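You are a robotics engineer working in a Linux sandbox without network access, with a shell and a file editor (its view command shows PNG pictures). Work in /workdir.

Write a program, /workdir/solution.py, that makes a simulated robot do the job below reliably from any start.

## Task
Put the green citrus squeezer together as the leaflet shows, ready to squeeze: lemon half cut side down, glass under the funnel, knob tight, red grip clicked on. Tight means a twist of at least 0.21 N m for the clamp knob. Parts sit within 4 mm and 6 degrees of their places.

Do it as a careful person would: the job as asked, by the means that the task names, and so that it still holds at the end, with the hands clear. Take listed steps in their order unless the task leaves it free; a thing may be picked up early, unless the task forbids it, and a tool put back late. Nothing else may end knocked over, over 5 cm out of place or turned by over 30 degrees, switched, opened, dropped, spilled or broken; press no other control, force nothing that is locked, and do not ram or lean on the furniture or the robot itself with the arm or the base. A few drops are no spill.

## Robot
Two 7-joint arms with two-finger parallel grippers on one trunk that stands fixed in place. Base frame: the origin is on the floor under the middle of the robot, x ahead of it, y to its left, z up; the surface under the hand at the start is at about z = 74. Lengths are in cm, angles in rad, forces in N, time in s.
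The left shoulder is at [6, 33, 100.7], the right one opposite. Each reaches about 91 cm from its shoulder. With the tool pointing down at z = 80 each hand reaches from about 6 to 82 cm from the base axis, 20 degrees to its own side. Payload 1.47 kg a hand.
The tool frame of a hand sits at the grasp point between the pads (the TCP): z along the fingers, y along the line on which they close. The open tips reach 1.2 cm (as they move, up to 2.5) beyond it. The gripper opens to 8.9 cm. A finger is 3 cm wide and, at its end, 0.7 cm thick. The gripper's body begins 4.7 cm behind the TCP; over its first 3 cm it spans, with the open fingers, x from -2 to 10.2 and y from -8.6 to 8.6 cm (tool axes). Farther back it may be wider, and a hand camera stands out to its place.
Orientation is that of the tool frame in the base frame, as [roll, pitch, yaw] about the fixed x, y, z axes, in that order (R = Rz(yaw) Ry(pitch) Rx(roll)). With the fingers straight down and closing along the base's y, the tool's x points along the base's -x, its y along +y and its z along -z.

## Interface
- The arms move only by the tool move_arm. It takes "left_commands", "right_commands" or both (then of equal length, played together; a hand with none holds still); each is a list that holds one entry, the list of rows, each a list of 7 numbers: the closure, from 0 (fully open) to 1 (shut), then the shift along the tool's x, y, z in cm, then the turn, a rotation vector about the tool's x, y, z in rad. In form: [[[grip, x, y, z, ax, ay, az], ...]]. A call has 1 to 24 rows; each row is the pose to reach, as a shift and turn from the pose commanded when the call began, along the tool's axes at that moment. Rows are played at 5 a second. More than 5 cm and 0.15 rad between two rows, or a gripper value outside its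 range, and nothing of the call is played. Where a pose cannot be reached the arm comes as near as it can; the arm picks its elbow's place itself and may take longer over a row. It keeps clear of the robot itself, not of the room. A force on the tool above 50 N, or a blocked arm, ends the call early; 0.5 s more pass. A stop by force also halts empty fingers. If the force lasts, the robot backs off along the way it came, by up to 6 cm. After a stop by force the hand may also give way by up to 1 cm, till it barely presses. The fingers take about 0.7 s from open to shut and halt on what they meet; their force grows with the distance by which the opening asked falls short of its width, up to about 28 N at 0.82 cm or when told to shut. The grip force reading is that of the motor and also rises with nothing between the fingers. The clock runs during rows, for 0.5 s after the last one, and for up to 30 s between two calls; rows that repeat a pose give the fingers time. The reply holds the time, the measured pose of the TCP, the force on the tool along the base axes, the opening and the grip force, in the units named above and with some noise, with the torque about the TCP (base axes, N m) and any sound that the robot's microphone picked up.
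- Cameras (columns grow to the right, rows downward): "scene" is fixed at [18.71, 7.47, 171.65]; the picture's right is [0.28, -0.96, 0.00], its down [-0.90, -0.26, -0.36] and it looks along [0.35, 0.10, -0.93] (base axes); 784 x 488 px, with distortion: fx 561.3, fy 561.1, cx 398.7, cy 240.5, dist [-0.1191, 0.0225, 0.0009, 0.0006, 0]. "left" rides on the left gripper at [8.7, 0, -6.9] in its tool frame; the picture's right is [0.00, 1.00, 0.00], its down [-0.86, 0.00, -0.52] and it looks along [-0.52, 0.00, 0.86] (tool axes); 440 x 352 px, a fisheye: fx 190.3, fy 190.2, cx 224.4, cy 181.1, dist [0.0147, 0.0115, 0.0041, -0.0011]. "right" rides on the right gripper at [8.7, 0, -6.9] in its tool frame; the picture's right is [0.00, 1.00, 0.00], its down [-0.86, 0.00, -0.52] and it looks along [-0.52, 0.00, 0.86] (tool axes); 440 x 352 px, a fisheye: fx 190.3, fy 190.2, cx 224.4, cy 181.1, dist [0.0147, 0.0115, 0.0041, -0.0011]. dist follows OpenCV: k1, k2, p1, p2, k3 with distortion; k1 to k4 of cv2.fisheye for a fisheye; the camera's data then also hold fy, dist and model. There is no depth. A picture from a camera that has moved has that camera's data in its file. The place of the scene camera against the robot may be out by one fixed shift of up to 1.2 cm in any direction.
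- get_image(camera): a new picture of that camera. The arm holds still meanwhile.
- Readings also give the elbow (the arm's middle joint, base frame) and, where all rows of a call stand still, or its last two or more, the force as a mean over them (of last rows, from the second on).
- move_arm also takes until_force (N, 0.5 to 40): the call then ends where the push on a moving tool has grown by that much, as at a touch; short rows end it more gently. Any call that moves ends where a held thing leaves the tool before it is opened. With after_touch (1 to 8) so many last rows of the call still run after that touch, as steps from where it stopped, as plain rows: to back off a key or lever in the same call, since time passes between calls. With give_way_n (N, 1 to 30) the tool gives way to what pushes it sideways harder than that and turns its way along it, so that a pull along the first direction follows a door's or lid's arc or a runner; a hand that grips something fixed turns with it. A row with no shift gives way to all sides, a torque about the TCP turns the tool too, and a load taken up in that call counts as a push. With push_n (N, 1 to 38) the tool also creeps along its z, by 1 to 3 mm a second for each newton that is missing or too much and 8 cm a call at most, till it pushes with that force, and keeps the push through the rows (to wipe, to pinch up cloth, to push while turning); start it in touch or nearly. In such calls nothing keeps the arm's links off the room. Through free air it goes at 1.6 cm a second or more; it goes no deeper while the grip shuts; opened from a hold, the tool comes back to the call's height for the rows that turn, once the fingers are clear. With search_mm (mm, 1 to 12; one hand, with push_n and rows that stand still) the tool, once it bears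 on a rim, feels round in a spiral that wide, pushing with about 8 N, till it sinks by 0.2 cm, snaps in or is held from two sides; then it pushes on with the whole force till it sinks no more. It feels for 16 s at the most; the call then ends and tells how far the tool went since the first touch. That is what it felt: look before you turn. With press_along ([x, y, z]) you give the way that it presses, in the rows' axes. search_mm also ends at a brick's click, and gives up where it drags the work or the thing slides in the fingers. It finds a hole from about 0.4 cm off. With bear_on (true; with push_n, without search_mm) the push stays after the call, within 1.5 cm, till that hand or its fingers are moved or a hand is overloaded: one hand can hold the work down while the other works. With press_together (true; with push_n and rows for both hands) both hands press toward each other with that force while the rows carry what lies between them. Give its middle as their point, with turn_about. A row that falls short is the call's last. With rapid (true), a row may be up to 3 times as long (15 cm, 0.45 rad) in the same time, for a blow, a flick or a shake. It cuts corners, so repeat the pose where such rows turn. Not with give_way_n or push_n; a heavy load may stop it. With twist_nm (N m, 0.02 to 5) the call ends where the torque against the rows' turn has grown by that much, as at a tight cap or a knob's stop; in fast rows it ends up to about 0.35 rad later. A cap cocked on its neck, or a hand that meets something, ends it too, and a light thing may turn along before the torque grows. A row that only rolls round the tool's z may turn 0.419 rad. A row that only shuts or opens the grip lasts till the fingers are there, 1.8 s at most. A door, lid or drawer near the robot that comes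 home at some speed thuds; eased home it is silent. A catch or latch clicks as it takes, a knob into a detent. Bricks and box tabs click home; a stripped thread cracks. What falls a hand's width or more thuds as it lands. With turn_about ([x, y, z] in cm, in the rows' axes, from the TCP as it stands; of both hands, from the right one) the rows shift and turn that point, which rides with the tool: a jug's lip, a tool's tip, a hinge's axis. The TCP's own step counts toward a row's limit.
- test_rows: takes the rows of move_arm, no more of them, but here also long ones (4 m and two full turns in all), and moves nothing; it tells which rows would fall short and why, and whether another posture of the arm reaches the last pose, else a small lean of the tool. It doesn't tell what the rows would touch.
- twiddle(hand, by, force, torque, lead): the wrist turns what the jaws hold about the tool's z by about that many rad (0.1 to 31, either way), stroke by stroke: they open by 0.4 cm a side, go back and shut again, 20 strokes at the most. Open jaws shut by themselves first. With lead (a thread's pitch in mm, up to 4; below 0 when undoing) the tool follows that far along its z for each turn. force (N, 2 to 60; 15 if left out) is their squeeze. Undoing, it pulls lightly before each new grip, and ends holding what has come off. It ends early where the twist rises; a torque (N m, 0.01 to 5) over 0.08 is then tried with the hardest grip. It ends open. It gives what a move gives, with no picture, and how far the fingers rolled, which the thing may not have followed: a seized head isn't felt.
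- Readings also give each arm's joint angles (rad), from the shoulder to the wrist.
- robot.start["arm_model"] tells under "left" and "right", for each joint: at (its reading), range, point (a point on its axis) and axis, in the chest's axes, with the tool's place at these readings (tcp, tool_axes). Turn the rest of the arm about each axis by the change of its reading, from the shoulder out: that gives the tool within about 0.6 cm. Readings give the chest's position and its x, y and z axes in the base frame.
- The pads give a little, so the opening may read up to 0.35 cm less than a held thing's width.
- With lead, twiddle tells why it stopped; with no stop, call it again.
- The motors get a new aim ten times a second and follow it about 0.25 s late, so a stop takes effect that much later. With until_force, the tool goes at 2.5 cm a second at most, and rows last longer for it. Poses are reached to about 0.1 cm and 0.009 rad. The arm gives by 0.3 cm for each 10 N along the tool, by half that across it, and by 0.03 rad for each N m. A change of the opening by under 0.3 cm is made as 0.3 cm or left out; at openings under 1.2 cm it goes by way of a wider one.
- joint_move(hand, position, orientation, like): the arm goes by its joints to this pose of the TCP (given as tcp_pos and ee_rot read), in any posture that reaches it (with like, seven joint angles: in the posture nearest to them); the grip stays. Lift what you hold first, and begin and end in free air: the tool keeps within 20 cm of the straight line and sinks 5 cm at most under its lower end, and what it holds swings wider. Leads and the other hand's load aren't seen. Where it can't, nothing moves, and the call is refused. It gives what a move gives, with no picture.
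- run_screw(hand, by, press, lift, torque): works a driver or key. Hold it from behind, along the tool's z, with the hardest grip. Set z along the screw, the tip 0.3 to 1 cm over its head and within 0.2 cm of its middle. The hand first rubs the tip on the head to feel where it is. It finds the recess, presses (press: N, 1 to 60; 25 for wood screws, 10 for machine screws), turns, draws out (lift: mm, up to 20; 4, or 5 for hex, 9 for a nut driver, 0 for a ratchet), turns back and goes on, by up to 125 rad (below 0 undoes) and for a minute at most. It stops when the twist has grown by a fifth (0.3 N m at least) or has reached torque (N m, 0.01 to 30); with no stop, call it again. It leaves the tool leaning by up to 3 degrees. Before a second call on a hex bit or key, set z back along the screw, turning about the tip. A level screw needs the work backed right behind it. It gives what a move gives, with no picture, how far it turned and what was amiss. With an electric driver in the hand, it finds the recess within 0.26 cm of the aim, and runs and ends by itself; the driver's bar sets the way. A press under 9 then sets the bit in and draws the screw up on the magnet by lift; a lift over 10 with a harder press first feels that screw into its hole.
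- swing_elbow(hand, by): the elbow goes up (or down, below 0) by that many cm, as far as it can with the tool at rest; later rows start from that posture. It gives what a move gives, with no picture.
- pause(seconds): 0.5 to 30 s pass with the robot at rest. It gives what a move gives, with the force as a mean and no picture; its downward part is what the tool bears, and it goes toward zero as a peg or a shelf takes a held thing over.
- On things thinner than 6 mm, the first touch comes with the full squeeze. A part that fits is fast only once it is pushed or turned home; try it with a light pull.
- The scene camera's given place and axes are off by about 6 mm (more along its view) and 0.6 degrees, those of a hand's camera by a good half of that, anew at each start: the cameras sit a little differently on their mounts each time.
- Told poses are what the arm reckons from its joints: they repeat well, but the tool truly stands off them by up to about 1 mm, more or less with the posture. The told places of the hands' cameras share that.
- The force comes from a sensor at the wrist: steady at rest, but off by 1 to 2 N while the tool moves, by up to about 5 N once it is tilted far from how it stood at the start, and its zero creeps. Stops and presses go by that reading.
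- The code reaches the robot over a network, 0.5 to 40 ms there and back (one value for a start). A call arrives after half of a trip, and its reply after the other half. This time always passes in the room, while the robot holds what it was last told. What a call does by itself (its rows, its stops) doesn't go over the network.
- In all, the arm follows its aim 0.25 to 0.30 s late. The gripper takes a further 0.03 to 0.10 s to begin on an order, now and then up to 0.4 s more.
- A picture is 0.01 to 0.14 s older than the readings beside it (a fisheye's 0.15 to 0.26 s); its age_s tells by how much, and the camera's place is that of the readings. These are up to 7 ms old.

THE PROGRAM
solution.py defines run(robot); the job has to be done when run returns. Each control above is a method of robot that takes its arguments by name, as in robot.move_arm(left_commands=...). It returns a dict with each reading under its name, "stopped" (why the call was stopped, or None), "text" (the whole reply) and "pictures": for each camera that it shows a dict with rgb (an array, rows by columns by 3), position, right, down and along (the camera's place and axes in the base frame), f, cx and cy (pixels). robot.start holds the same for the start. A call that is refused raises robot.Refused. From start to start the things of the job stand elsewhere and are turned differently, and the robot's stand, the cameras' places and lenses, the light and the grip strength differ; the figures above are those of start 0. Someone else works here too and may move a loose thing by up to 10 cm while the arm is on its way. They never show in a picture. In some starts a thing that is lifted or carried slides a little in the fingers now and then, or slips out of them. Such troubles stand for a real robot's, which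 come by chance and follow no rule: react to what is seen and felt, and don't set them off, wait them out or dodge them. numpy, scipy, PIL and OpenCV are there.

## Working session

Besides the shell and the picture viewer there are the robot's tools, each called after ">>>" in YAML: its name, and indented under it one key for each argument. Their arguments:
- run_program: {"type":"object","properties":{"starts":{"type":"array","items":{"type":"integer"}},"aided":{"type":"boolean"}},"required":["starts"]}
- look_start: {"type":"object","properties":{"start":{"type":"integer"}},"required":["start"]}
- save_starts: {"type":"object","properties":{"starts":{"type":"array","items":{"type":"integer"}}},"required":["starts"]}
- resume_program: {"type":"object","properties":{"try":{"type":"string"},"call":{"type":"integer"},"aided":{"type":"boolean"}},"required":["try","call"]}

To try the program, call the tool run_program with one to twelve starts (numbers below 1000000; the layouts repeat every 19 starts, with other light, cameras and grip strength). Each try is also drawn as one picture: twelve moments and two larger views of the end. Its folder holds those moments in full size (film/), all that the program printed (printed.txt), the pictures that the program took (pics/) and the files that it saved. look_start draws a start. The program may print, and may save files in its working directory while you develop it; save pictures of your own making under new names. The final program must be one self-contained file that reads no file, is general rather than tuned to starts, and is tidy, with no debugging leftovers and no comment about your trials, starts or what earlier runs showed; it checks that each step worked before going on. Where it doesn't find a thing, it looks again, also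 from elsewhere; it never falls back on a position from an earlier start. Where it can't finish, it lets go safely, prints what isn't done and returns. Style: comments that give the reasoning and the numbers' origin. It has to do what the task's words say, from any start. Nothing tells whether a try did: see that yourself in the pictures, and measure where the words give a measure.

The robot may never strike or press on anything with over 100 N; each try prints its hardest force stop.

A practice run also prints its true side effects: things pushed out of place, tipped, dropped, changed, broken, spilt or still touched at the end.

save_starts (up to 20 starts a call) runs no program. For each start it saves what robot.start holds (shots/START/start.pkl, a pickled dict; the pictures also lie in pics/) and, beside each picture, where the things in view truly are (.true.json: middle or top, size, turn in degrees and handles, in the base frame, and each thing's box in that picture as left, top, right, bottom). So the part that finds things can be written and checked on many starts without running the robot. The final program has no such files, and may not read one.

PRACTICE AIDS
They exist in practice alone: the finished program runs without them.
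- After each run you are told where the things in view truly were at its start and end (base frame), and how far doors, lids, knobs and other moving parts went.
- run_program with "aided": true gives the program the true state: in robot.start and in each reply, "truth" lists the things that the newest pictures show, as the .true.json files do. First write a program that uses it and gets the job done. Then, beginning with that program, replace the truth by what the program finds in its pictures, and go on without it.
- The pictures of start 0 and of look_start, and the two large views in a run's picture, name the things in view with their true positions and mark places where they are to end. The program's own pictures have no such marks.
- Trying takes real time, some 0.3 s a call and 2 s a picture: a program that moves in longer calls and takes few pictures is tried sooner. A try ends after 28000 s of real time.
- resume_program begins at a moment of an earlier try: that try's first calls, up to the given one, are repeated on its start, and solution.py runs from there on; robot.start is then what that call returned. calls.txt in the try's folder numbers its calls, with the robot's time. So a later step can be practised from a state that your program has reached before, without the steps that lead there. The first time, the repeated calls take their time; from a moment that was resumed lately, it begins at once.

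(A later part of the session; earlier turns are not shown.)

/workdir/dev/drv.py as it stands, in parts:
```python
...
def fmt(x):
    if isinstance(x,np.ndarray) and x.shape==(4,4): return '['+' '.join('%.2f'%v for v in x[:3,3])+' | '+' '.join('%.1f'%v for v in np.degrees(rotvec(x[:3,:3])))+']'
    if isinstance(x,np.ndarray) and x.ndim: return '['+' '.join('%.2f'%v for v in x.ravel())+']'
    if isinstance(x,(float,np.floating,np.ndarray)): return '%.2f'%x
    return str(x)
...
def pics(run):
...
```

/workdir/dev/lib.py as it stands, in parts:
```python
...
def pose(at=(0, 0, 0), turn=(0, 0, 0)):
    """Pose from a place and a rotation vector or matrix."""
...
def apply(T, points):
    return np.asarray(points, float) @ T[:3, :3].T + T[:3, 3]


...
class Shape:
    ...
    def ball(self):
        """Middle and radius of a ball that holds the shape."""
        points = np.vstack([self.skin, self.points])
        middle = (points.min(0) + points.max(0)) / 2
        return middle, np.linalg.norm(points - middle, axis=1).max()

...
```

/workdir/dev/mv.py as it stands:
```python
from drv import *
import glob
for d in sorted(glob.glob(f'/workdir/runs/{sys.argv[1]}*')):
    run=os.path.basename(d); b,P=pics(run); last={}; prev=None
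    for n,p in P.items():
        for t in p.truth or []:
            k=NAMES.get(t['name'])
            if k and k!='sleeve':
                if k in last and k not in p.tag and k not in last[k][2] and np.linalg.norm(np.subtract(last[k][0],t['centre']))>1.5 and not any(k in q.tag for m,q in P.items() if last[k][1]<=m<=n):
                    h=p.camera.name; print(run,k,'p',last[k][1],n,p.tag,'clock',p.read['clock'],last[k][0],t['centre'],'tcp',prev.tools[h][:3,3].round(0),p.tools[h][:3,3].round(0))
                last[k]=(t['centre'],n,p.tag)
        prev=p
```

>>> run_program:
  starts: [38,39,40,41,42,43,44,45,46,47]
  aided: true

```text
start 38: the program ran to its end; ended at 899 s after 452 calls; force stops 0; side effects: none; picture: runs/026_start38/film.png
truly, at the start (base frame, cm): squeezer stand middle [57.6, 10.0, 85.8], turned -87.0 degrees; drip dish middle [40.8, 22.4, 74.7], turned 119.0 degrees; juice glass middle [38.8, 44.5, 76.8], turned 64.0 degrees; spacer sleeve middle [66.4, 32.8, 76.4], turned 38.0 degrees; spacer sleeve middle [49.8, 21.1, 76.4], turned -106.0 degrees; funnel bracket middle [52.4, 47.2, 74.9], turned 87.0 degrees; juice funnel middle [57.9, 34.1, 76.2], turned -44.0 degrees; round strainer middle [36.4, -17.0, 74.8], turned 117.0 degrees; small lemon half middle [45.3, -11.2, 75.7], turned 104.0 degrees; squeezer head middle [53.2, -2.5, 78.1], turned -95.0 degrees; lever rod middle [60.6, -15.5, 74.7], turned 69.0 degrees; clamp knob middle [40.6, 2.9, 75.0], turned 63.0 degrees; lever grip middle [66.3, -5.0, 75.2], turned 137.0 degrees
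truly, at the end (base frame, cm): squeezer stand middle [57.6, 10.0, 85.8], turned -87.0 degrees; drip dish middle [56.0, 10.0, 76.1], turned 151.0 degrees; juice glass middle [55.9, 9.9, 78.5], turned 56.0 degrees; spacer sleeve middle [62.3, 10.3, 87.8], turned -36.0 degrees; spacer sleeve middle [62.3, 10.3, 81.2], turned -45.0 degrees; funnel bracket middle [57.9, 10.0, 84.5], turned -88.0 degrees; juice funnel middle [56.1, 10.0, 84.4], turned 123.0 degrees; round strainer middle [56.3, 10.0, 86.7], turned 89.0 degrees; small lemon half middle [56.1, 10.0, 87.8], turned -71.0 degrees; squeezer head middle [58.4, 9.5, 94.3], turned -88.0 degrees; lever rod middle [60.0, 7.1, 101.0], turned 93.0 degrees; clamp knob middle [62.3, 10.2, 97.2], turned -123.0 degrees; lever grip middle [62.3, 7.2, 106.8], turned -85.0 degrees; crank knob middle [41.2, 60.5, 75.6], turned -90.0 degrees; crown nut middle [50.2, 60.5, 74.8], turned -90.0 degrees; mill paddle middle [40.2, 71.0, 78.7], turned -90.0 degrees
81 1glass the glass not where expected None []
138 3bracket
191 6lemon the lemon not where expected None []
DONE clock 899.4 cpu 74

start 39: the program ran to its end; ended at 1166 s after 656 calls; force stops 1, the hardest at 50 N; side effects: none; picture: runs/026_start39/film.png
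truly, at the start (base frame, cm): squeezer stand middle [58.6, 4.5, 85.8], turned -97.0 degrees; drip dish middle [44.9, 1.8, 74.7], turned 105.0 degrees; juice glass middle [49.8, 27.3, 76.8], turned -48.0 degrees; spacer sleeve middle [47.7, 38.9, 76.4], turned 107.0 degrees; spacer sleeve middle [74.4, 15.4, 76.4], turned 47.0 degrees; funnel bracket middle [62.2, 37.4, 74.9], turned -151.0 degrees; juice funnel middle [65.2, 21.9, 76.2], turned 64.0 degrees; round strainer middle [78.0, 0.7, 74.8], turned -25.0 degrees; small lemon half middle [47.3, -17.1, 75.7], turned 7.0 degrees; squeezer head middle [58.3, -15.0, 78.1], turned -4.0 degrees; lever rod middle [83.1, -21.3, 74.7], turned 113.0 degrees; clamp knob middle [43.0, -29.4, 75.0], turned -56.0 degrees; lever grip middle [52.1, -26.9, 75.2], turned -85.0 degrees; crank knob middle [51.2, 50.5, 75.6], turned -90.0 degrees; crown nut middle [60.2, 50.5, 74.8], turned -90.0 degrees
truly, at the end (base frame, cm): squeezer stand middle [58.7, 4.5, 85.8], turned -98.0 degrees; drip dish middle [57.2, 4.6, 76.1], turned -113.0 degrees; spacer sleeve middle [63.3, 3.9, 87.8], turned -22.0 degrees; spacer sleeve middle [63.4, 3.8, 81.2], turned 25.0 degrees; funnel bracket middle [59.0, 4.4, 84.5], turned -98.0 degrees; juice funnel middle [57.2, 4.6, 84.4], turned 160.0 degrees; round strainer middle [57.3, 4.7, 86.7], turned 11.0 degrees; small lemon half middle [57.2, 4.8, 87.8], turned 133.0 degrees; squeezer head middle [59.4, 3.8, 94.3], turned -98.0 degrees; lever rod middle [60.5, 1.2, 101.0], turned 105.0 degrees; clamp knob middle [63.3, 3.9, 97.2], turned 87.0 degrees; lever grip middle [62.8, 0.8, 106.8], turned -89.0 degrees; crank knob middle [51.2, 50.5, 75.6], turned -90.0 degrees; mill paddle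 middle [50.2, 61.0, 78.7], turned -90.0 degrees; crown nut middle [60.2, 50.5, 74.8], turned -90.0 degrees; thumb nut middle [60.2, 57.0, 74.6], turned -90.0 degrees
DONE clock 1165.9 cpu 87

start 40: the program ran to its end; ended at 1279 s after 564 calls; force stops 0; side effects: none; picture: runs/026_start40/film.png
truly, at the start (base frame, cm): squeezer stand middle [48.0, 16.0, 85.8], turned 173.0 degrees; drip dish middle [42.3, 33.7, 74.7], turned 82.0 degrees; juice glass middle [57.2, 32.5, 76.8], turned 146.0 degrees; spacer sleeve middle [56.8, -3.9, 76.4], turned 37.0 degrees; spacer sleeve middle [59.2, 15.4, 76.4], turned -3.0 degrees; funnel bracket middle [55.8, 46.1, 74.9], turned -172.0 degrees; juice funnel middle [67.2, 35.1, 76.2], turned -119.0 degrees; round strainer middle [37.2, -1.5, 74.8], turned -174.0 degrees; small lemon half middle [51.1, -14.3, 75.7], turned 2.0 degrees; squeezer head middle [68.2, 16.9, 78.1], turned -22.0 degrees; lever rod middle [66.5, -8.9, 74.7], turned 123.0 degrees; clamp knob middle [34.3, -11.1, 75.0], turned -89.0 degrees; lever grip middle [61.5, 4.3, 75.2], turned -146.0 degrees
truly, at the end (base frame, cm): squeezer stand middle [48.0, 17.0, 85.8], turned -154.0 degrees; drip dish middle [47.2, 18.3, 76.1], turned -90.0 degrees; juice glass middle [46.8, 18.3, 78.5], turned 144.0 degrees; spacer sleeve middle [50.0, 12.7, 87.8], turned 95.0 degrees; spacer sleeve middle [50.0, 12.8, 81.2], turned 24.0 degrees; funnel bracket middle [48.1, 16.7, 84.4], turned -154.0 degrees; juice funnel middle [47.2, 18.3, 84.2], turned -138.0 degrees; round strainer middle [47.1, 18.4, 86.6], turned 153.0 degrees; small lemon half middle [46.7, 18.5, 87.7], turned -134.0 degrees; squeezer head middle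 [47.8, 16.0, 94.3], turned -154.0 degrees; lever rod middle [66.5, -8.9, 74.7], turned 123.0 degrees; clamp knob middle [50.0, 12.7, 97.6], turned 33.0 degrees; lever grip middle [61.5, 4.3, 75.2], turned -146.0 degrees; cup deck middle [55.7, -60.8, 75.7], turned -90.0 degrees; citrus squeezer leaflet middle [85.2, 22.2, 87.3], turned -91.0 degrees
363 10rod the stand is nowhere to be seen None []
386 10rod the stand is nowhere to be seen None []
408 10rod the stand is nowhere to be seen None []
430 10rod the stand is nowhere to be seen None []
452 10rod the stand is nowhere to be seen None []
474 10rod the stand is nowhere to be seen None []
497 10rod the stand is nowhere to be seen None []
519 10rod the stand is nowhere to be seen None []
541 10rod the stand is nowhere to be seen None []
564 10rod the stand is nowhere to be seen None []
STUCK 10rod 564 the rod isn't fitted: the stand is nowhere to be seen

start 41: the program ran to its end; ended at 1283 s after 722 calls; force stops 0; side effects: none; picture: runs/026_start41/film.png
truly, at the start (base frame, cm): squeezer stand middle [65.0, 10.2, 85.8], turned -102.0 degrees; drip dish middle [46.9, 1.6, 74.7], turned -159.0 degrees; juice glass middle [73.0, 25.8, 76.8], turned 48.0 degrees; spacer sleeve middle [69.2, 40.8, 76.4], turned 77.0 degrees; spacer sleeve middle [77.9, 5.1, 76.4], turned -6.0 degrees; funnel bracket middle [58.7, 31.1, 74.9], turned -148.0 degrees; juice funnel middle [48.5, 15.7, 76.2], turned 55.0 degrees; round strainer middle [77.7, -6.9, 74.8], turned 9.0 degrees; small lemon half middle [62.4, -8.0, 75.7], turned -30.0 degrees; squeezer head middle [48.5, -9.6, 78.1], turned 67.0 degrees; lever rod middle [76.8, -18.2, 74.7], turned 91.0 degrees; clamp knob middle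 [47.9, -21.9, 75.0], turned -169.0 degrees; lever grip middle [68.4, -20.3, 75.2], turned -175.0 degrees; crank knob middle [51.2, 50.5, 75.6], turned -90.0 degrees
truly, at the end (base frame, cm): squeezer stand middle [65.1, 10.1, 85.8], turned -103.0 degrees; drip dish middle [63.5, 10.4, 76.1], turned 158.0 degrees; juice glass middle [63.6, 10.5, 78.5], turned -40.0 degrees; spacer sleeve middle [69.6, 9.1, 87.8], turned -12.0 degrees; spacer sleeve middle [69.7, 9.1, 81.2], turned 11.0 degrees; funnel bracket middle [65.4, 10.1, 84.5], turned -103.0 degrees; juice funnel middle [63.7, 10.5, 84.4], turned -33.0 degrees; round strainer middle [63.7, 10.4, 86.7], turned -38.0 degrees; small lemon half middle [63.6, 10.6, 87.8], turned -28.0 degrees; squeezer head middle [65.7, 9.4, 94.3], turned -103.0 degrees; lever rod middle [66.6, 6.7, 101.0], turned 77.0 degrees; clamp knob middle [69.6, 9.1, 97.2], turned -160.0 degrees; lever grip middle [68.9, 6.1, 106.8], turned -108.0 degrees; crank knob middle [51.2, 50.5, 75.6], turned -90.0 degrees; mill paddle middle [50.2, 61.0, 78.7], turned -90.0 degrees; crown nut middle [60.2, 50.5, 74.8], turned -90.0 degrees
87 1glass the glass not where expected None []
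95 1glass the glass not where expected None []
103 1glass the glass not where expected None []
111 1glass the glass not where expected None []
220 5strainer
258 7sleeve the sleeve not where expected None []
DONE clock 1282.7 cpu 114

start 42: the program ran to its end; ended at 535 s after 245 calls; force stops 0; side effects: none; picture: runs/026_start42/film.png
truly, at the start (base frame, cm): squeezer stand middle [58.2, 10.0, 85.8], turned -90.0 degrees; drip dish middle [47.4, 25.4, 74.7], turned -173.0 degrees; juice glass middle [46.1, 38.1, 76.8], turned -153.0 degrees; spacer sleeve middle [44.7, 8.7, 76.4], turned -152.0 degrees; spacer sleeve middle [59.8, 27.0, 76.4], turned 40.0 degrees; funnel bracket middle [59.6, 39.2, 74.9], turned -142.0 degrees; juice funnel middle [70.7, 25.5, 76.2], turned 16.0 degrees; round strainer middle [63.8, -23.7, 74.8], turned -134.0 degrees; small lemon half middle [70.2, -2.9, 75.7], turned 158.0 degrees; squeezer head middle [73.3, 11.2, 78.1], turned -39.0 degrees; lever rod middle [59.8, -9.7, 74.7], turned 99.0 degrees; clamp knob middle [41.9, -3.6, 75.0], turned -178.0 degrees; lever grip middle [72.0, -11.5, 75.2], turned -61.0 degrees; crank knob middle [46.2, 55.5, 75.6], turned -90.0 degrees; crown nut middle [55.2, 55.5, 74.8], turned -90.0 degrees; thumb nut middle [55.2, 62.0, 74.6], turned -90.0 degrees
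truly, at the end (base frame, cm): squeezer stand middle [58.2, 10.0, 85.8], turned -90.0 degrees; drip dish middle [56.7, 10.1, 76.1], turned 157.0 degrees; juice glass middle [56.6, 10.2, 78.5], turned 177.0 degrees; spacer sleeve middle [62.9, 10.0, 81.2], turned -106.0 degrees; spacer sleeve middle [62.9, 10.0, 87.8], turned 145.0 degrees; funnel bracket middle [58.5, 10.0, 84.4], turned -90.0 degrees; juice funnel middle [56.8, 10.1, 84.2], turned -119.0 degrees; round strainer middle [56.8, 10.1, 86.8], turned -61.0 degrees; small lemon half middle [56.3, 10.1, 87.9], turned 172.0 degrees; squeezer head middle [73.3, 11.2, 78.1], turned -39.0 degrees; lever rod middle [59.8, -9.7, 74.7], turned 99.0 degrees; clamp knob middle [41.9, -3.6, 75.0], turned -178.0 degrees; lever grip middle [72.0, -11.5, 75.2], turned -61.0 degrees; crank knob middle [46.2, 55.5, 75.6], turned -90.0 degrees; mill paddle middle [45.2, 66.0, 78.7], turned -90.0 degrees; crown nut middle [55.2, 55.5, 74.8], turned -90.0 degrees
64 0dish the dish not where expected None []
245 8head no hand gets at the head None []
245 8head no hand gets at the head None []
245 8head no hand gets at the head None []
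245 8head no hand gets at the head None []
245 8head no hand gets at the head None []
245 8head no hand gets at the head None []
245 8head no hand gets at the head None []
245 8head no hand gets at the head None []
245 8head no hand gets at the head None []
245 8head no hand gets at the head None []
STUCK 8head 245 the head isn't fitted: no hand gets at the head

start 43: the program ran to its end; ended at 888 s after 426 calls; force stops 0; side effects: none; picture: runs/026_start43/film.png
truly, at the start (base frame, cm): squeezer stand middle [55.5, 7.0, 85.8], turned -1.0 degrees; drip dish middle [38.6, 15.3, 74.7], turned 151.0 degrees; juice glass middle [38.3, 4.3, 76.8], turned 176.0 degrees; spacer sleeve middle [63.9, -5.6, 76.4], turned -36.0 degrees; spacer sleeve middle [67.7, 5.4, 76.4], turned -52.0 degrees; funnel bracket middle [49.8, 36.4, 74.9], turned -102.0 degrees; juice funnel middle [60.1, 22.8, 76.2], turned 78.0 degrees; round strainer middle [35.6, -11.8, 74.8], turned 139.0 degrees; small lemon half middle [38.7, -21.8, 75.7], turned 167.0 degrees; squeezer head middle [53.5, -16.2, 78.1], turned 85.0 degrees; lever rod middle [57.8, -28.2, 74.7], turned 81.0 degrees; clamp knob middle [36.1, -2.7, 75.0], turned -116.0 degrees; lever grip middle [69.9, -18.2, 75.2], turned -104.0 degrees; crank knob middle [41.2, 45.5, 75.6], turned -90.0 degrees; crown nut middle [50.2, 45.5, 74.8], turned -90.0 degrees; thumb nut middle [50.2, 52.0, 74.6], turned -90.0 degrees
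truly, at the end (base frame, cm): squeezer stand middle [55.5, 7.1, 85.8], turned -1.0 degrees; drip dish middle [55.5, 5.7, 76.1], turned 16.0 degrees; juice glass middle [55.4, 5.3, 78.5], turned -19.0 degrees; spacer sleeve middle [55.6, 11.7, 87.8], turned -51.0 degrees; spacer sleeve middle [55.6, 11.8, 81.2], turned -52.0 degrees; funnel bracket middle [55.5, 7.4, 84.5], turned -1.0 degrees; juice funnel middle [55.5, 5.6, 84.4], turned 122.0 degrees; round strainer middle [55.4, 5.6, 86.7], turned -147.0 degrees; small lemon half middle [55.4, 5.7, 87.8], turned 76.0 degrees; squeezer head middle [56.1, 7.8, 94.3], turned -1.0 degrees; lever rod middle [58.5, 9.2, 101.0], turned 105.0 degrees; clamp knob middle [55.6, 11.8, 97.2], turned -75.0 degrees; lever grip middle [58.6, 11.5, 106.8], turned -92.0 degrees; mill paddle middle [40.2, 56.0, 78.7], turned -90.0 degrees; crank knob middle [41.2, 45.5, 75.6], turned -90.0 degrees; thumb nut middle [50.2, 52.0, 74.6], turned -90.0 degrees
192 7sleeve the grip not where expected None []
380 11grip the grip lies the other way round None []
DONE clock 887.7 cpu 73

start 44: the program ran to its end; ended at 2223 s after 804 calls; force stops 0; side effects: none; picture: runs/026_start44/film.png
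truly, at the start (base frame, cm): squeezer stand middle [53.7, 10.0, 85.8], turned -86.0 degrees; drip dish middle [41.7, 45.8, 74.7], turned -154.0 degrees; juice glass middle [37.2, 22.9, 76.8], turned 176.0 degrees; spacer sleeve middle [48.9, 25.6, 76.4], turned -32.0 degrees; spacer sleeve middle [65.7, 16.9, 76.4], turned 166.0 degrees; funnel bracket middle [61.5, 40.0, 74.9], turned -27.0 degrees; juice funnel middle [59.2, 26.5, 76.2], turned -24.0 degrees; round strainer middle [39.4, 7.5, 74.8], turned -1.0 degrees; small lemon half middle [52.6, -11.3, 75.7], turned -15.0 degrees; squeezer head middle [53.2, -2.6, 78.1], turned 88.0 degrees; lever rod middle [61.4, -14.3, 74.7], turned 65.0 degrees; clamp knob middle [36.6, -19.7, 75.0], turned -129.0 degrees; lever grip middle [39.3, -1.1, 75.2], turned -81.0 degrees; crank knob middle [41.2, 60.5, 75.6], turned -90.0 degrees; crown nut middle [50.2, 60.5, 74.8], turned -90.0 degrees; thumb nut middle [50.2, 67.0, 74.6], turned -90.0 degrees
truly, at the end (base frame, cm): squeezer stand middle [54.2, 10.0, 85.8], turned -90.0 degrees; drip dish middle [52.8, 10.0, 76.1], turned 86.0 degrees; juice glass middle [52.7, 10.1, 78.5], turned -4.0 degrees; spacer sleeve middle [58.9, 10.0, 87.8], turned -1.0 degrees; spacer sleeve middle [58.9, 10.0, 81.2], turned 166.0 degrees; funnel bracket middle [54.5, 10.0, 84.5], turned -90.0 degrees; juice funnel middle [52.8, 10.0, 84.4], turned 81.0 degrees; round strainer middle [52.8, 10.1, 86.7], turned -91.0 degrees; small lemon half middle [52.7, 10.0, 87.8], turned -166.0 degrees; squeezer head middle [55.0, 9.4, 94.3], turned -90.0 degrees; lever rod middle [61.4, -14.3, 74.7], turned 65.0 degrees; clamp knob middle [58.9, 10.0, 97.2], turned 138.0 degrees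; lever grip middle [39.3, -1.1, 75.2], turned -81.0 degrees; crank knob middle [41.2, 60.5, 75.6], turned -90.0 degrees; crown nut middle [50.2, 60.5, 74.8], turned -90.0 degrees; mill paddle middle [40.2, 71.0, 78.7], turned -90.0 degrees
145 3bracket
385 9knob the knob not where expected None []
476 9knob the knob is nowhere to be seen None []
480 9knob the knob not where expected None []
554 9knob the knob is nowhere to be seen None []
559 9knob the knob not where expected None []
646 9knob the knob is nowhere to be seen None []
650 9knob the knob not where expected None []
727 9knob the knob is nowhere to be seen None []
738 9knob the knob not where expected None []
804 9knob the knob is nowhere to be seen None []
STUCK 9knob 804 the knob isn't fitted: the knob is nowhere to be seen

start 45: the program ran to its end; ended at 1246 s after 475 calls; force stops 0; side effects: none; picture: runs/026_start45/film.png
truly, at the start (base frame, cm): squeezer stand middle [65.0, 16.5, 85.8], turned 85.0 degrees; drip dish middle [36.9, 29.6, 74.7], turned 174.0 degrees; juice glass middle [37.5, 48.2, 76.8], turned -103.0 degrees; spacer sleeve middle [44.9, 11.3, 76.4], turned 56.0 degrees; spacer sleeve middle [67.1, 28.6, 76.4], turned 8.0 degrees; funnel bracket middle [61.6, 46.0, 74.9], turned 125.0 degrees; juice funnel middle [46.8, 28.6, 76.2], turned 89.0 degrees; round strainer middle [46.3, 3.1, 74.8], turned -107.0 degrees; small lemon half middle [69.1, 0.4, 75.7], turned -122.0 degrees; squeezer head middle [36.6, -20.4, 78.1], turned 24.0 degrees; lever rod middle [56.2, -8.1, 74.7], turned 71.0 degrees; clamp knob middle [39.0, -8.3, 75.0], turned 64.0 degrees; lever grip middle [45.7, -6.7, 75.2], turned -60.0 degrees; crank knob middle [41.2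, 60.5, 75.6], turned -90.0 degrees; crown nut middle [50.2, 60.5, 74.8], turned -90.0 degrees
truly, at the end (base frame, cm): squeezer stand middle [64.9, 16.5, 85.8], turned 85.0 degrees; drip dish middle [66.5, 16.4, 76.1], turned -150.0 degrees; juice glass middle [66.7, 16.5, 78.5], turned 161.0 degrees; spacer sleeve middle [44.9, 11.3, 76.4], turned 56.0 degrees; spacer sleeve middle [60.2, 17.0, 81.2], turned 2.0 degrees; funnel bracket middle [64.6, 16.6, 84.4], turned 85.0 degrees; juice funnel middle [45.1, 29.0, 76.5], turned 85.0 degrees; round strainer middle [46.3, 3.1, 74.8], turned -107.0 degrees; small lemon half middle [69.1, 0.4, 75.7], turned -122.0 degrees; squeezer head middle [36.6, -20.4, 78.1], turned 24.0 degrees; lever rod middle [56.2, -8.1, 74.7], turned 71.0 degrees; clamp knob middle [39.0, -8.3, 75.0], turned 64.0 degrees; lever grip middle [45.7, -6.7, 75.2], turned -60.0 degrees; cup deck middle [55.7, -60.8, 75.7], turned -90.0 degrees; crank knob middle [41.2, 60.5, 75.6], turned -90.0 degrees; crown nut middle [50.2, 60.5, 74.8], turned -90.0 degrees
93 0dish the dish not where expected None []
205 4funnel the funnel not where expected None ['thud']
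258 4funnel the funnel is nowhere to be seen None ['thud']
262 4funnel the funnel not where expected None ['thud']
312 4funnel the funnel is nowhere to be seen None ['thud']
316 4funnel the funnel not where expected None ['thud']
366 4funnel the funnel is nowhere to be seen None ['thud']
370 4funnel the funnel not where expected None ['thud']
417 4funnel the funnel is nowhere to be seen None ['thud']
422 4funnel the funnel not where expected None ['thud']
475 4funnel the funnel is nowhere to be seen None ['thud']
STUCK 4funnel 475 the funnel isn't fitted: the funnel is nowhere to be seen

start 46: the program ran to its end; ended at 1330 s after 712 calls; force stops 0; side effects: none; picture: runs/026_start46/film.png
truly, at the start (base frame, cm): squeezer stand middle [60.3, -0.8, 85.8], turned -93.0 degrees; drip dish middle [52.9, 32.1, 74.7], turned 157.0 degrees; juice glass middle [72.0, 23.2, 76.8], turned 59.0 degrees; spacer sleeve middle [70.6, -11.2, 76.4], turned -43.0 degrees; spacer sleeve middle [72.1, 3.9, 76.4], turned -179.0 degrees; funnel bracket middle [60.1, 16.0, 74.9], turned -99.0 degrees; juice funnel middle [43.4, 6.1, 76.2], turned -94.0 degrees; round strainer middle [45.0, -7.9, 74.8], turned -81.0 degrees; small lemon half middle [48.7, -32.1, 75.7], turned -119.0 degrees; squeezer head middle [56.7, -14.8, 78.1], turned 114.0 degrees; lever rod middle [69.8, -23.2, 74.7], turned 90.0 degrees; clamp knob middle [44.6, -22.0, 75.0], turned 53.0 degrees; lever grip middle [62.7, -25.3, 75.2], turned -106.0 degrees; crank knob middle [46.2, 45.5, 75.6], turned -90.0 degrees; crown nut middle [55.2, 45.5, 74.8], turned -90.0 degrees
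truly, at the end (base frame, cm): squeezer stand middle [61.0, -1.8, 85.8], turned -91.0 degrees; drip dish middle [59.5, -1.8, 76.1], turned 97.0 degrees; juice glass middle [59.4, -1.8, 78.5], turned -1.0 degrees; spacer sleeve middle [65.6, -1.9, 87.8], turned -21.0 degrees; spacer sleeve middle [65.7, -1.9, 81.2], turned 150.0 degrees; funnel bracket middle [61.3, -1.8, 84.5], turned -91.0 degrees; juice funnel middle [59.5, -1.8, 84.4], turned -110.0 degrees; round strainer middle [59.6, -1.7, 86.7], turned 97.0 degrees; small lemon half middle [59.6, -1.7, 87.8], turned 45.0 degrees; squeezer head middle [61.8, -2.4, 94.3], turned -91.0 degrees; lever rod middle [63.2, -4.8, 101.0], turned 87.0 degrees; clamp knob middle [65.7, -1.9, 97.2], turned -118.0 degrees; lever grip middle [65.5, -4.9, 106.8], turned -98.0 degrees; mill paddle middle [45.2, 56.0, 78.7], turned -90.0 degrees; crank knob middle [46.2, 45.5, 75.6], turned -90.0 degrees; thumb nut middle [55.2, 52.0, 74.6], turned -90.0 degrees
92 1glass the glass not where expected None []
100 1glass the glass not where expected None []
108 1glass the glass not where expected None []
116 1glass the glass not where expected None []
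DONE clock 1330.2 cpu 89

start 47: the program ran to its end; ended at 909 s after 442 calls; force stops 0; side effects: none; picture: runs/026_start47/film.png
truly, at the start (base frame, cm): squeezer stand middle [52.0, -1.9, 85.8], turned 168.0 degrees; drip dish middle [37.5, -4.0, 74.7], turned -37.0 degrees; juice glass middle [46.8, 13.3, 76.8], turned -68.0 degrees; spacer sleeve middle [62.0, -20.6, 76.4], turned 133.0 degrees; spacer sleeve middle [48.5, 27.6, 76.4], turned -171.0 degrees; funnel bracket middle [67.4, 14.2, 74.9], turned 179.0 degrees; juice funnel middle [67.3, 0.9, 76.2], turned 132.0 degrees; round strainer middle [60.9, -37.3, 74.8], turned 137.0 degrees; small lemon half middle [41.3, -38.1, 75.7], turned 76.0 degrees; squeezer head middle [46.9, -26.2, 78.1], turned -66.0 degrees; lever rod middle [70.3, -25.6, 74.7], turned 98.0 degrees; clamp knob middle [40.7, -14.3, 75.0], turned 113.0 degrees; lever grip middle [64.4, -8.2, 75.2], turned -82.0 degrees; crank knob middle [41.2, 40.5, 75.6], turned -90.0 degrees
truly, at the end (base frame, cm): squeezer stand middle [52.1, -2.0, 85.8], turned 167.0 degrees; drip dish middle [52.4, -0.5, 76.1], turned 40.0 degrees; juice glass middle [52.2, -0.5, 78.5], turned -36.0 degrees; spacer sleeve middle [51.0, -6.6, 81.2], turned 103.0 degrees; spacer sleeve middle [50.9, -6.5, 87.8], turned -154.0 degrees; funnel bracket middle [52.0, -2.3, 84.5], turned 167.0 degrees; juice funnel middle [52.5, -0.5, 84.4], turned 118.0 degrees; round strainer middle [52.5, -0.5, 86.7], turned -146.0 degrees; small lemon half middle [49.9, -35.5, 75.7], turned 75.0 degrees; squeezer head middle [51.3, -2.6, 94.3], turned 166.0 degrees; lever rod middle [48.6, -3.5, 101.0], turned -33.0 degrees;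 clamp knob middle [51.0, -6.5, 97.2], turned 53.0 degrees; lever grip middle [48.1, -5.8, 106.8], turned 146.0 degrees; crank knob middle [41.2, 40.5, 75.6], turned -90.0 degrees; thumb nut middle [50.2, 47.0, 74.6], turned -90.0 degrees; crown nut middle [50.2, 40.5, 74.8], turned -90.0 degrees
200 6lemon
DONE clock 908.8 cpu 76
```

```bash
cd /workdir && cat > dev/n.sh <<'E'
#!/bin/bash
# n.sh run from to
grep -v ' near \|== state' /workdir/runs/$1/notes.txt | awk -v a=$2 -v b=$3 '$1>=a && $1<=b' | sed -e "s/move_arm {'stopped': 'stopped in//; s/the commanded pose.*//; s/true-mine//g; s/  */ /g" | cut -c1-${4:-150}
E
chmod +x dev/n.sh; echo 40; dev/n.sh 026_start40 268 345; echo 44; dev/n.sh 026_start44 368 386; echo 47; dev/n.sh 026_start47 186 208
```

```text
40
 269 p72 573 closed knob 3.13 27.70
 273 p74 576 hold 46.83 47.71 [-0.03 0.00 -0.01 | -0.0 0.9 0.0] [0.00 0.00 -0.01]
 273 p74 576 [-0.03 -0.10 -0.01] yaw -89.0 tilt 0
 275 p75 580 hold 28.83 34.57 [-0.14 -0.00 -0.16 | 0.0 5.2 -0.0] [0.04 -0.00 -0.18]
 275 p75 580 [0.07 -0.04 0.04] yaw -18.0 tilt 0
 275 p75 580 stand 0.73 0.79 168.53 [0.10 -0.07 0.01]
 278 p75 584 >> move_arm {'stopped': "stopped in row 4 (left hand): the force on the tool changed by as much as was asked; 
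 279 p75 585 >> move_arm {'stopped': "stopped in row 2 (left hand): the force on the tool changed by as much as was asked; 
 279 p75 585 lowered 1.31 [-0.40 0.90 0.10]
 280 p75 588 >> row 1 (left hand): it sank and bears again, or is held from two sides; 
 280 p75 588 searched [0.03 0.07 0.67 | -0.1 0.2 59.7] 
 280 p75 588 lowered 0.67 [-0.60 0.40 0.00]
 280 p75 588 stroke 0.00 3.13 0.03 0.67 [-0.60 0.40 0.00]
 282 p75 593 twist 2.70 0.01 3.13 0
 287 p75 604 stroke 2.70 3.19 0.01 0.62 [1.90 -3.00 0.20]
 290 p75 613 twist 3.92 0.03 3.19 0
 295 p75 624 stroke 6.62 3.13 0.01 0.58 [0.40 -1.90 1.70]
 298 p75 632 twist 3.92 0.05 3.13 0
 303 p75 644 stroke 10.54 3.19 0.01 0.48 [1.00 -2.30 0.20]
 306 p75 652 twist 3.91 0.02 3.19 0
 311 p75 664 stroke 14.45 3.09 0.01 0.41 [1.10 -1.70 0.30]
 314 p75 673 twist 3.92 0.03 3.09 0
 319 p75 684 stroke 18.37 3.19 0.02 0.33 [0.90 -2.50 0.10]
 322 p75 692 twist 3.92 0.02 3.19 0
 327 p75 704 stroke 22.29 3.09 -0.01 0.46 [2.70 -8.40 0.90]
 330 p75 714 twist 3.91 0.04 3.09 0
 335 p75 726 stroke 26.20 2.96 -0.33 0.21 [6.60 -7.00 0.10]
 336 p75 728 >> row 6 (left hand): the torque grew by the amount asked; 
 337 p75 729 twist 0.50 0.37 2.92 8
 340 p76 732 seated 0.09 [-0.17 -0.01 -0.00 | 0.1 -0.5 -0.1]
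 340 p76 732 [2.61 1.33 0.35] yaw 33.0 tilt 0 | stand [-0.02 0.94 -0.29] yaw -154.0 tilt 0
44
 369 p68 834 twist 1.49 -0.00 3.08 5
 371 p68 836 twist 1.57 0.04 3.08 4
 373 p68 838 twist 1.65 0.03 3.08 3
 375 p68 840 twist 1.73 0.03 3.08 2
 377 p68 842 twist 1.81 0.04 3.08 1
 379 p68 848 twist 3.91 0.07 3.08 0
 385 p68 860 TROUBLE the knob not where expected None []
47
 186 p50 433 >> move_arm {'stopped': "stopped in row 4 (right hand): the force on the tool changed by as much as was asked; 
 186 p50 433 lowered 0.12 [-0.10 -0.20 0.20]
 189 p51 436 seated 0.68 [0.09 0.08 0.10 | -1.5 -1.7 0.5]
 189 p51 436 [0.02 0.09 0.02] yaw -145.0 tilt 2 | stand [-0.05 -0.03 -0.26] yaw 168.0 tilt 0
 191 p51 444 reach lemon right 3 24 [42.40 -38.22 83.50] tilt 8.14
 192 p52 444 hover lemon 0.63 [-0.07 0.09 0.01 | 0.0 0.0 0.0]
 192 p52 444 [0.06 0.00 0.04] yaw 76.0 tilt 0
 196 p52 450 closed lemon 4.44 0.00
 200 p54 452 hold 2.78 8.02 [0.11 0.00 0.50 | -0.0 -1.4 0.0] [0.08 0.00 0.50]
 200 p54 452 SLID
 200 p54 452 [8.69 2.63 -3.54] yaw 75.0 tilt 0
 203 p55 460 hold 6.38 7.86 [-0.05 0.00 -0.37 | -0.0 0.3 0.0] [-0.04 0.00 -0.37]
 203 p55 460 [-2.54 -35.04 -14.93] yaw 75.0 tilt 0
 203 p55 460 stand 0.62 0.69 329.28 [0.07 -0.05 0.01]
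 206 p55 463 lowered 1.08 [-0.30 -0.40 -0.20]
```

```bash
cd /workdir/dev && export OMP_NUM_THREADS=1 OPENBLAS_NUM_THREADS=1 && cat > h1.py <<'E'
from drv import *
import sys,glob
# true centre of the carried part in the tool frame, per picture; only changes
for run in sorted(r.split('/')[-1] for a in sys.argv[1:] for r in glob.glob('/workdir/runs/'+a+'*')):
    b,P=pics(run); last=None
    for n,p in P.items():
        for t in p.loads:
            if t.carrier!=p.camera.name: continue
            T=p.tools[t.carrier]; m=apply(T@t.pose,t.shape.ball[0])
            c=[u for u in p.truth if NAMES.get(u['name'])==t.kind]
            if not c: print(run[-8:],p.tag,n,'not in view'); continue
            u=min(c,key=lambda u:np.linalg.norm(np.array(u['centre'])-m)); loc=apply(inv(T),u['centre'])
            if last is None or last[0]!=p.tag or last[2]<n-1: last=[p.tag,loc,n]
            else:
                last[2]=n
                if np.linalg.norm(loc-last[1])>.24 or (t.kind not in('rod','grip') and u['tilt']>3): print(run[-8:],p.tag,f'p{n} call {p.call}',fmt(loc-last[1]),'tilt',u['tilt'],'tooltilt',round(np.degrees(np.arccos(-T[2,2]))))
E
python h1.py 026; python mv.py 026; grep -h -B1 -A1 SLID ../runs/026*/notes.txt | cut -c1-140
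```

```text
_start44 0dish p19 call 63 [0.06 0.05 -0.14] tilt 4 tooltilt 0
_start44 0dish p20 call 66 [0.01 0.02 -0.15] tilt 4 tooltilt 0
_start44 3bracket p38 call 145 [0.26 0.02 0.19] tilt 4 tooltilt 40
_start47 6lemon p54 call 200 [0.59 -0.02 4.06] tilt 0 tooltilt 8
_start47 6lemon p55 call 203 [25.70 15.50 12.86] tilt 0 tooltilt 6
_start47 10rod p77 call 396 [0.08 -0.09 -0.21] tilt 20 tooltilt 87
026_start40 lemon p 75 76 9knob clock 732.1 [48.2, 17.6, 87.7] [46.7, 18.5, 87.7] tcp [ 47.  11. 102.] [ 48.  12. 104.]
 138 p39     319 hold 90.34 153.28 [0.10 0.01 0.14 | 0.2 -0.5 0.0] [0.10 0.01 0.17]
 138 p39     319 SLID
 138 p39     319        true-mine [-0.05 -0.04 -0.07] yaw -87.0 tilt 2
--
 220 p63     536 hold 77.63 143.43 [0.04 -0.01 0.11 | -0.2 -0.2 0.0] [0.03 -0.00 0.11]
 220 p63     536 SLID
 220 p63     536        true-mine [0.05 -0.07 -0.13] yaw -38.0 tilt 0
--
 145 p38     362 hold 53.70 158.80 [0.22 -0.01 0.12 | -0.2 -3.1 0.2] [0.25 0.00 0.34]
 145 p38     362 SLID
 145 p38     362        true-mine [-0.12 0.01 0.02] yaw -87.0 tilt 4
--
 200 p54     452 hold 2.78 8.02 [0.11 0.00 0.50 | -0.0 -1.4 0.0] [0.08 0.00 0.50]
 200 p54     452 SLID
 200 p54     452        true-mine [8.69 2.63 -3.54] yaw 75.0 tilt 0
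```

```bash
cd /workdir && ls runs/026_start40/film; grep -h 'reach knob' runs/026*/notes.txt | cut -c1-100; for s in 38 39 41 43 44 46 47; do echo == $s; grep 'stroke' runs/026_start$s/notes.txt | awk '{printf "%s(%s %s %s %s %s) ", $5,$6,$8,$9,$10,$11}' | cut -c1-900; echo; grep '  twist' runs/026_start$s/notes.txt | tail -4 | awk '{printf "[%s %s %s] ",$5,$6,$7}'; echo; done
```

```text
00_0s.png
01_41s.png
02_73s.png
03_150s.png
04_242s.png
05_300s.png
06_417s.png
07_515s.png
08_716s.png
09_983s.png
10_1096s.png
11_1279s.png
 261 p68     528 reach knob left 0 14 [40.67 2.90 83.42] tilt 0.21
 253 p63     559 reach knob right 1 12 [44.71 -29.03 83.54] tilt 11.86
 264 p71     568 reach knob left 0 16 [34.11 -10.94 83.46] tilt 0.35
 312 p85     710 reach knob left 1 10 [48.28 -20.24 83.56] tilt 12.21
 241 p64     509 reach knob left 0 14 [35.99 -2.70 83.45] tilt 0.24
 258 p64     565 reach knob left 0 14 [36.58 -19.82 83.44] tilt 0.25
 479 p99    1179 reach knob left 0 13 [57.40 9.35 106.66] tilt 6.30
 558 p126   1448 reach knob left 1 12 [55.76 8.49 107.14] tilt 5.80
 649 p158   1746 reach knob left 1 11 [58.75 10.11 106.47] tilt 18.11
 731 p186   2013 reach knob left 2 10 [54.33 7.73 106.80] tilt 17.70
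 314 p85     746 reach knob right 1 12 [45.94 -21.18 83.48] tilt 12.09
 252 p66     548 reach knob right 0 16 [40.81 -14.33 83.39] tilt 0.15
== 38
0.00(3.11 0.74 [-0.20 0.20 0.10]) 1.89(3.18 0.78 [1.50 -1.80 0.40]) 5.80(3.11 0.65 [0.70 -0.60 0.20]) 9.71(3.18 0.65 [-2.30 1.30 1.90]) 13.76(3.11 0.49 [3.50 -2.10 -0.20]) 17.67(3.18 0.41 [0.90 -1.20 0.20]) 21.59(3.11 0.28 [1.80 -1.40 0.10]) 25.50(3.18 0.24 [1.60 -2.00 0.00]) 29.42(3.07 0.15 [-2.90 2.50 0.80]) 33.34(3.18 0.06 [2.80 -2.30 0.10]) 37.19(3.07 0.03 [0.80 -0.90 0.10]) 

[0.63 0.26 3.07] [0.71 0.30 3.07] [0.79 0.32 3.07] [0.87 0.37 3.07] 
== 39
0.00(3.16 0.65 [0.20 -0.20 0.40]) 0.68(3.20 0.64 [0.50 0.60 0.00]) 1.49(3.12 0.62 [0.40 0.40 0.00]) 2.30(3.20 0.62 [-1.00 1.10 -0.10]) 3.11(3.16 0.54 [-1.30 0.70 -0.10]) 3.78(3.20 0.56 [0.30 1.20 -0.20]) 4.59(3.12 0.49 [0.50 0.30 0.40]) 5.40(3.20 0.58 [0.60 1.60 0.40]) 6.21(3.16 0.50 [0.20 -0.70 -0.20]) 6.87(3.20 0.52 [-2.20 0.40 0.10]) 7.68(3.16 0.52 [-0.40 -0.80 0.20]) 8.49(3.20 0.53 [0.20 -0.30 0.30]) 9.29(3.16 0.43 [-0.20 -1.60 0.40]) 10.10(3.20 0.42 [0.10 -0.50 0.50]) 10.91(3.16 0.41 [-0.10 -0.70 0.20]) 11.58(3.20 0.47 [-0.20 0.90 0.60]) 12.39(3.16 0.39 [-2.30 0.80 0.10]) 13.20(3.20 0.37 [0.10 -0.60 0.20]) 14.01(3.16 0.40 [-0.30 -0.50 0.10]) 14.82(3.20 0.38 [0.00 -0.40 0.30]) 15.50(3.16 0.36 [0.00 0.40 0.80]) 16.31(3.20 0.29 [-0.10 -0.70 0.70]) 17.12(3.16 0.35 [-0.50 -1.30 0.80]) 17.93(3.20 0.26 [0.40 0.90 0.40]) 18.60(3.20 0.25 [0.00 0.90 0.50]) 19.41(3.20 0.27 [-0.10 0.10 0.50]) 2

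[0.47 0.20 3.20] [0.55 0.25 3.20] [0.63 0.32 3.20] [0.71 0.33 3.20] 
== 41
0.00(3.16 0.74 [0.00 -0.10 0.80]) 0.82(3.16 0.70 [-0.60 -0.10 0.40]) 1.63(3.16 0.68 [-1.80 0.10 0.30]) 2.31(3.16 0.70 [-2.50 -0.80 0.80]) 3.12(3.16 0.65 [-0.90 0.00 0.20]) 3.93(3.16 0.62 [-1.40 -0.10 0.50]) 4.73(3.16 0.68 [-1.30 -0.20 0.60]) 5.55(3.16 0.67 [-1.50 -0.30 0.50]) 6.22(3.16 0.57 [0.30 0.10 0.20]) 7.03(3.16 0.60 [-0.20 0.00 0.40]) 7.84(3.16 0.57 [-0.30 0.00 0.30]) 8.65(3.16 0.57 [-0.20 0.00 0.30]) 9.46(3.16 0.54 [-0.90 -0.30 0.60]) 10.14(3.16 0.54 [-1.80 -0.90 0.70]) 10.95(3.16 0.52 [-0.90 -0.30 0.60]) 11.76(3.16 0.46 [1.90 -0.50 0.30]) 12.56(3.16 0.46 [0.40 0.10 0.50]) 13.37(3.16 0.46 [-0.10 0.00 0.40]) 14.18(3.16 0.42 [-0.40 -0.10 0.40]) 14.99(3.16 0.45 [-1.00 -0.10 0.60]) 15.66(3.16 0.38 [0.30 0.30 0.60]) 16.47(3.16 0.45 [2.00 0.90 0.60]) 17.28(3.16 0.41 [2.50 0.40 0.50]) 18.10(3.16 0.36 [1.20 0.60 0.60]) 18.91(3.16 0.31 [-0.20 0.10 0.60]) 19.59(3.16 0.37 [-0.40 2.60 0.40])

[0.60 0.18 3.20] [0.07 0.26 3.13] [0.15 0.21 3.09] [0.23 0.48 3.13] 
== 43
0.00(3.15 0.62 [0.20 -0.70 0.90]) 2.30(3.15 0.62 [-0.50 0.30 0.50]) 6.21(3.15 0.57 [-3.70 1.80 1.20]) 10.26(3.15 0.43 [-1.40 2.00 0.80]) 14.17(3.15 0.49 [0.90 -1.60 0.10]) 18.09(3.15 0.40 [0.80 -1.60 0.40]) 22.00(3.15 0.33 [0.50 -1.30 0.30]) 25.91(3.15 0.27 [-2.30 2.50 0.80]) 29.83(3.15 0.18 [3.40 -3.20 0.40]) 33.75(3.15 0.06 [-0.80 0.60 0.60]) 

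[3.57 0.15 3.15] [3.65 0.12 3.15] [3.73 0.07 3.15] [3.81 0.37 3.15] 
== 44
0.00(3.08 0.63 [-0.10 0.60 0.50]) 4.05(3.19 0.59 [-4.40 1.60 0.70]) 8.09(3.17 0.58 [5.50 -1.00 0.00]) 12.14(3.17 0.74 [-0.40 0.50 0.00]) 16.20(3.12 0.79 [3.30 -0.70 0.20]) 20.24(3.17 0.89 [0.00 0.70 0.30]) 24.30(3.17 0.95 [1.10 0.00 -0.10]) 28.35(3.12 0.94 [0.90 0.30 0.20]) 32.40(3.19 1.04 [0.70 0.10 0.30]) 36.46(3.08 0.99 [-1.90 2.80 0.50]) 40.37(3.04 0.93 [-2.80 3.40 1.30]) 44.29(3.08 1.06 [1.70 -1.50 0.40]) 

[1.65 0.03 3.08] [1.73 0.03 3.08] [1.81 0.04 3.08] [3.91 0.07 3.08] 
== 46
0.00(3.12 0.73 [-4.40 -1.70 0.80]) 0.68(3.20 0.73 [-3.70 -1.30 0.80]) 1.48(3.12 0.70 [-2.90 -0.60 0.50]) 2.15(3.20 0.68 [-3.70 -1.70 0.80]) 2.96(3.12 0.65 [-0.60 -0.60 0.50]) 3.76(3.20 0.68 [1.60 -0.30 0.30]) 4.57(3.12 0.65 [-0.10 -0.40 0.10]) 5.38(3.20 0.66 [1.50 0.00 0.40]) 6.19(3.12 0.64 [0.60 -0.80 0.50]) 6.86(3.20 0.65 [0.90 -0.60 -0.10]) 7.67(3.12 0.60 [1.60 -0.60 0.20]) 8.48(3.20 0.59 [0.90 -2.40 0.30]) 9.29(3.12 0.60 [0.90 -0.80 0.30]) 10.11(3.20 0.53 [-1.50 -0.80 0.30]) 10.78(3.12 0.58 [-2.20 -1.00 0.40]) 11.59(3.20 0.51 [-0.50 -0.80 -0.10]) 12.40(3.12 0.48 [-0.30 -0.80 -0.40]) 13.22(3.20 0.46 [0.10 -0.80 0.30]) 14.02(3.12 0.47 [-1.30 -3.10 0.30]) 14.83(3.20 0.48 [2.00 -0.20 -0.10]) 15.51(3.12 0.48 [2.20 -0.10 0.00]) 16.32(3.20 0.47 [-0.30 -1.20 0.40]) 17.14(3.12 0.46 [2.00 -1.00 -0.10]) 17.95(3.20 0.42 [1.00 -0.70 -0.10]) 18.76(3.12 0.41 [0.10 -1.30 0.30]) 19.43(3.20 0.42 [-0.1

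[0.37 0.10 3.12] [0.44 0.28 3.12] [0.52 0.22 3.12] [0.60 0.48 3.12] 
== 47
0.00(3.12 0.71 [-0.60 -0.80 -0.20]) 3.51(3.19 0.60 [2.50 0.30 -0.20]) 7.42(3.12 0.53 [1.20 -0.50 0.10]) 11.34(3.19 0.45 [-1.60 -0.70 0.20]) 15.26(3.12 0.36 [2.20 -0.40 -0.20]) 19.18(3.19 0.28 [-4.40 -1.50 0.60]) 23.09(3.12 0.19 [2.20 0.80 -0.50]) 27.00(3.19 0.07 [-1.50 1.20 -0.30]) 31.04(3.12 0.02 [1.00 -0.80 -0.70]) 34.95(3.19 -0.08 [2.30 1.00 -0.50]) 

[3.19 0.20 3.12] [3.27 0.25 3.08] [3.35 0.28 3.08] [3.42 0.43 3.08] 
```

```bash
cd /workdir && echo 42; dev/n.sh 026_start42 192 222 | grep -v '>>'; echo 41;  dev/n.sh 026_start41 84 122 | grep  -A1 'hover\|reach' | grep -v '^--'; echo 46; dev/n.sh 026_start46 90 125 | grep -A1 'hover'| grep -v '^--'; echo 45; dev/n.sh 026_start45 194 206;  echo 39; grep -h "force on the tool was\|above\|blocked\|50" runs/026_start39/notes.txt | grep '>>' | grep -v 'changed by' | cut -c1-250 | head -5
```

```text
42
 192 p52 426 hover lemon 0.62 [-0.05 -0.07 0.02 | -0.0 -0.0 0.0]
 192 p52 426 [-0.13 -0.05 0.04] yaw 158.0 tilt 0
 196 p52 431 closed lemon 4.53 2.80
 200 p54 434 hold 27.49 40.24 [0.15 0.00 -0.13 | -0.0 -4.7 0.0] [0.05 0.00 -0.13]
 200 p54 434 [-0.07 -0.05 0.04] yaw 158.0 tilt 0
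 202 p55 439 hold 25.33 30.03 [0.10 -0.00 -0.02 | 0.0 -2.5 -0.0] [0.04 -0.00 -0.02]
 202 p55 439 [-0.04 -0.09 -0.02] yaw 172.0 tilt 0
 202 p55 439 stand 0.59 0.67 179.29 [-0.06 -0.11 -0.01]
 205 p55 442 lowered 0.98 [0.00 0.00 0.50]
 208 p56 445 seated 0.56 [0.21 -0.15 0.01 | 0.2 0.1 0.0]
 208 p56 445 [-0.45 -0.02 0.20] yaw 172.0 tilt 8 | stand [-0.06 -0.21 -0.30] yaw -90.0 tilt 0
 211 p56 459 reach sleeve left 0 20 [61.15 31.99 84.01] tilt 37.93
 212 p57 459 hover sleeve 0.73 [0.01 0.07 -0.00 | 0.0 0.0 0.0]
 212 p57 459 [-0.03 -0.21 -0.12] yaw 40.0 tilt 0
 216 p57 465 closed sleeve 2.88 27.40
 220 p59 467 hold 44.31 45.88 [0.01 -0.00 0.01 | 0.0 -0.4 -0.0] [-0.01 -0.00 0.01]
 220 p59 467 [0.01 -0.23 -0.15] yaw 40.0 tilt 0
41
 86 p27 277 reach glass left 2 16 [72.97 25.90 86.33] tilt 0.19
 87 p28 277 hover glass 0.32 [-0.19 -0.25 -0.01 | -0.0 -0.0 0.0]
 87 p28 277 [0.04 -0.15 0.04] yaw 48.0 tilt 0
 94 p30 298 reach glass left 2 16 [73.24 25.91 86.44] tilt 0.25
 95 p31 298 hover glass 0.30 [-0.40 -0.12 0.01 | -0.0 0.0 -0.0]
 95 p31 298 [-0.24 -0.01 -0.00] yaw 48.0 tilt 0
 102 p33 319 reach glass left 2 15 [72.77 25.93 86.45] tilt 0.12
 103 p34 319 hover glass 0.33 [0.24 0.04 -0.01 | -0.0 -0.0 -0.0]
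 103 p34 319 [0.24 -0.14 -0.00] yaw 48.0 tilt 0
 110 p36 340 reach glass left 2 15 [72.83 26.06 86.49] tilt 0.27
 111 p37 340 hover glass 0.34 [0.17 -0.04 -0.01 | -0.0 -0.0 0.0]
 111 p37 340 [0.15 -0.19 -0.00] yaw 48.0 tilt 0
 117 p39 357 reach glass left 1 14 [71.12 25.40 86.56] tilt 11.92
 118 p40 357 hover glass 0.42 [0.44 -0.31 -0.01 | -0.0 0.0 0.0]
 118 p40 357 [-0.12 0.28 0.01] yaw 48.0 tilt 0
46
 92 p28 282 hover glass 0.34 [-0.16 0.24 -0.02 | -0.0 -0.0 0.0]
 92 p28 282 [0.03 0.25 0.04] yaw 59.0 tilt 0
 100 p31 303 hover glass 0.31 [-0.50 0.03 -0.03 | -0.0 -0.0 -0.0]
 100 p31 303 [-0.31 -0.04 -0.00] yaw 59.0 tilt 0
 108 p34 323 hover glass 0.32 [-0.09 -0.14 -0.02 | -0.0 0.0 -0.0]
 108 p34 323 [0.10 -0.18 0.00] yaw 59.0 tilt 0
 116 p37 343 hover glass 0.31 [-0.47 -0.02 0.01 | -0.0 0.0 0.0]
 116 p37 343 [-0.33 -0.01 -0.00] yaw 59.0 tilt 0
 123 p40 360 hover glass 0.44 [-0.24 0.29 -0.02 | -0.0 0.0 -0.0]
 123 p40 360 [-0.05 -0.29 0.01] yaw 59.0 tilt 0
45
 194 p54 540 reach funnel left 2 14 [46.81 28.55 85.89] tilt 0.26
 195 p55 540 hover funnel 0.51 [-0.11 0.00 -0.04 | 0.0 -0.0 0.0]
 195 p55 540 [0.09 0.05 0.13] yaw 89.0 tilt 0
 199 p55 546 closed funnel 6.96 27.90
 203 p57 548 hold 113.50 114.56 [0.01 0.00 -0.01 | 0.0 0.2 -0.0] [0.02 0.00 -0.01]
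 203 p57 548 [0.07 -0.01 0.10] yaw 89.0 tilt 0
 204 p57 551 >> row 11 (left hand): the held thing left the tool; 
 205 p57 552 TROUBLE the funnel not where expected None ['thud']
39
  78 p22     254      >> move_arm {'stopped': 'stopped in row 4 (left hand): the force on the tool passed its limit at 50 N (the readings are from after the stop); the commanded pose is now the measured one', 'stops so far': '1, the hardest at 50 N',
  79 p22     255      >> move_arm {'stops so far': '1, the hardest at 50 N'}
  80 p22     257      >> move_arm {'stops so far': '1, the hardest at 50 N'}
  82 p23     263      >> move_arm {'stops so far': '1, the hardest at 50 N'}
  83 p23     266      >> move_arm {'stops so far': '1, the hardest at 50 N'}
```

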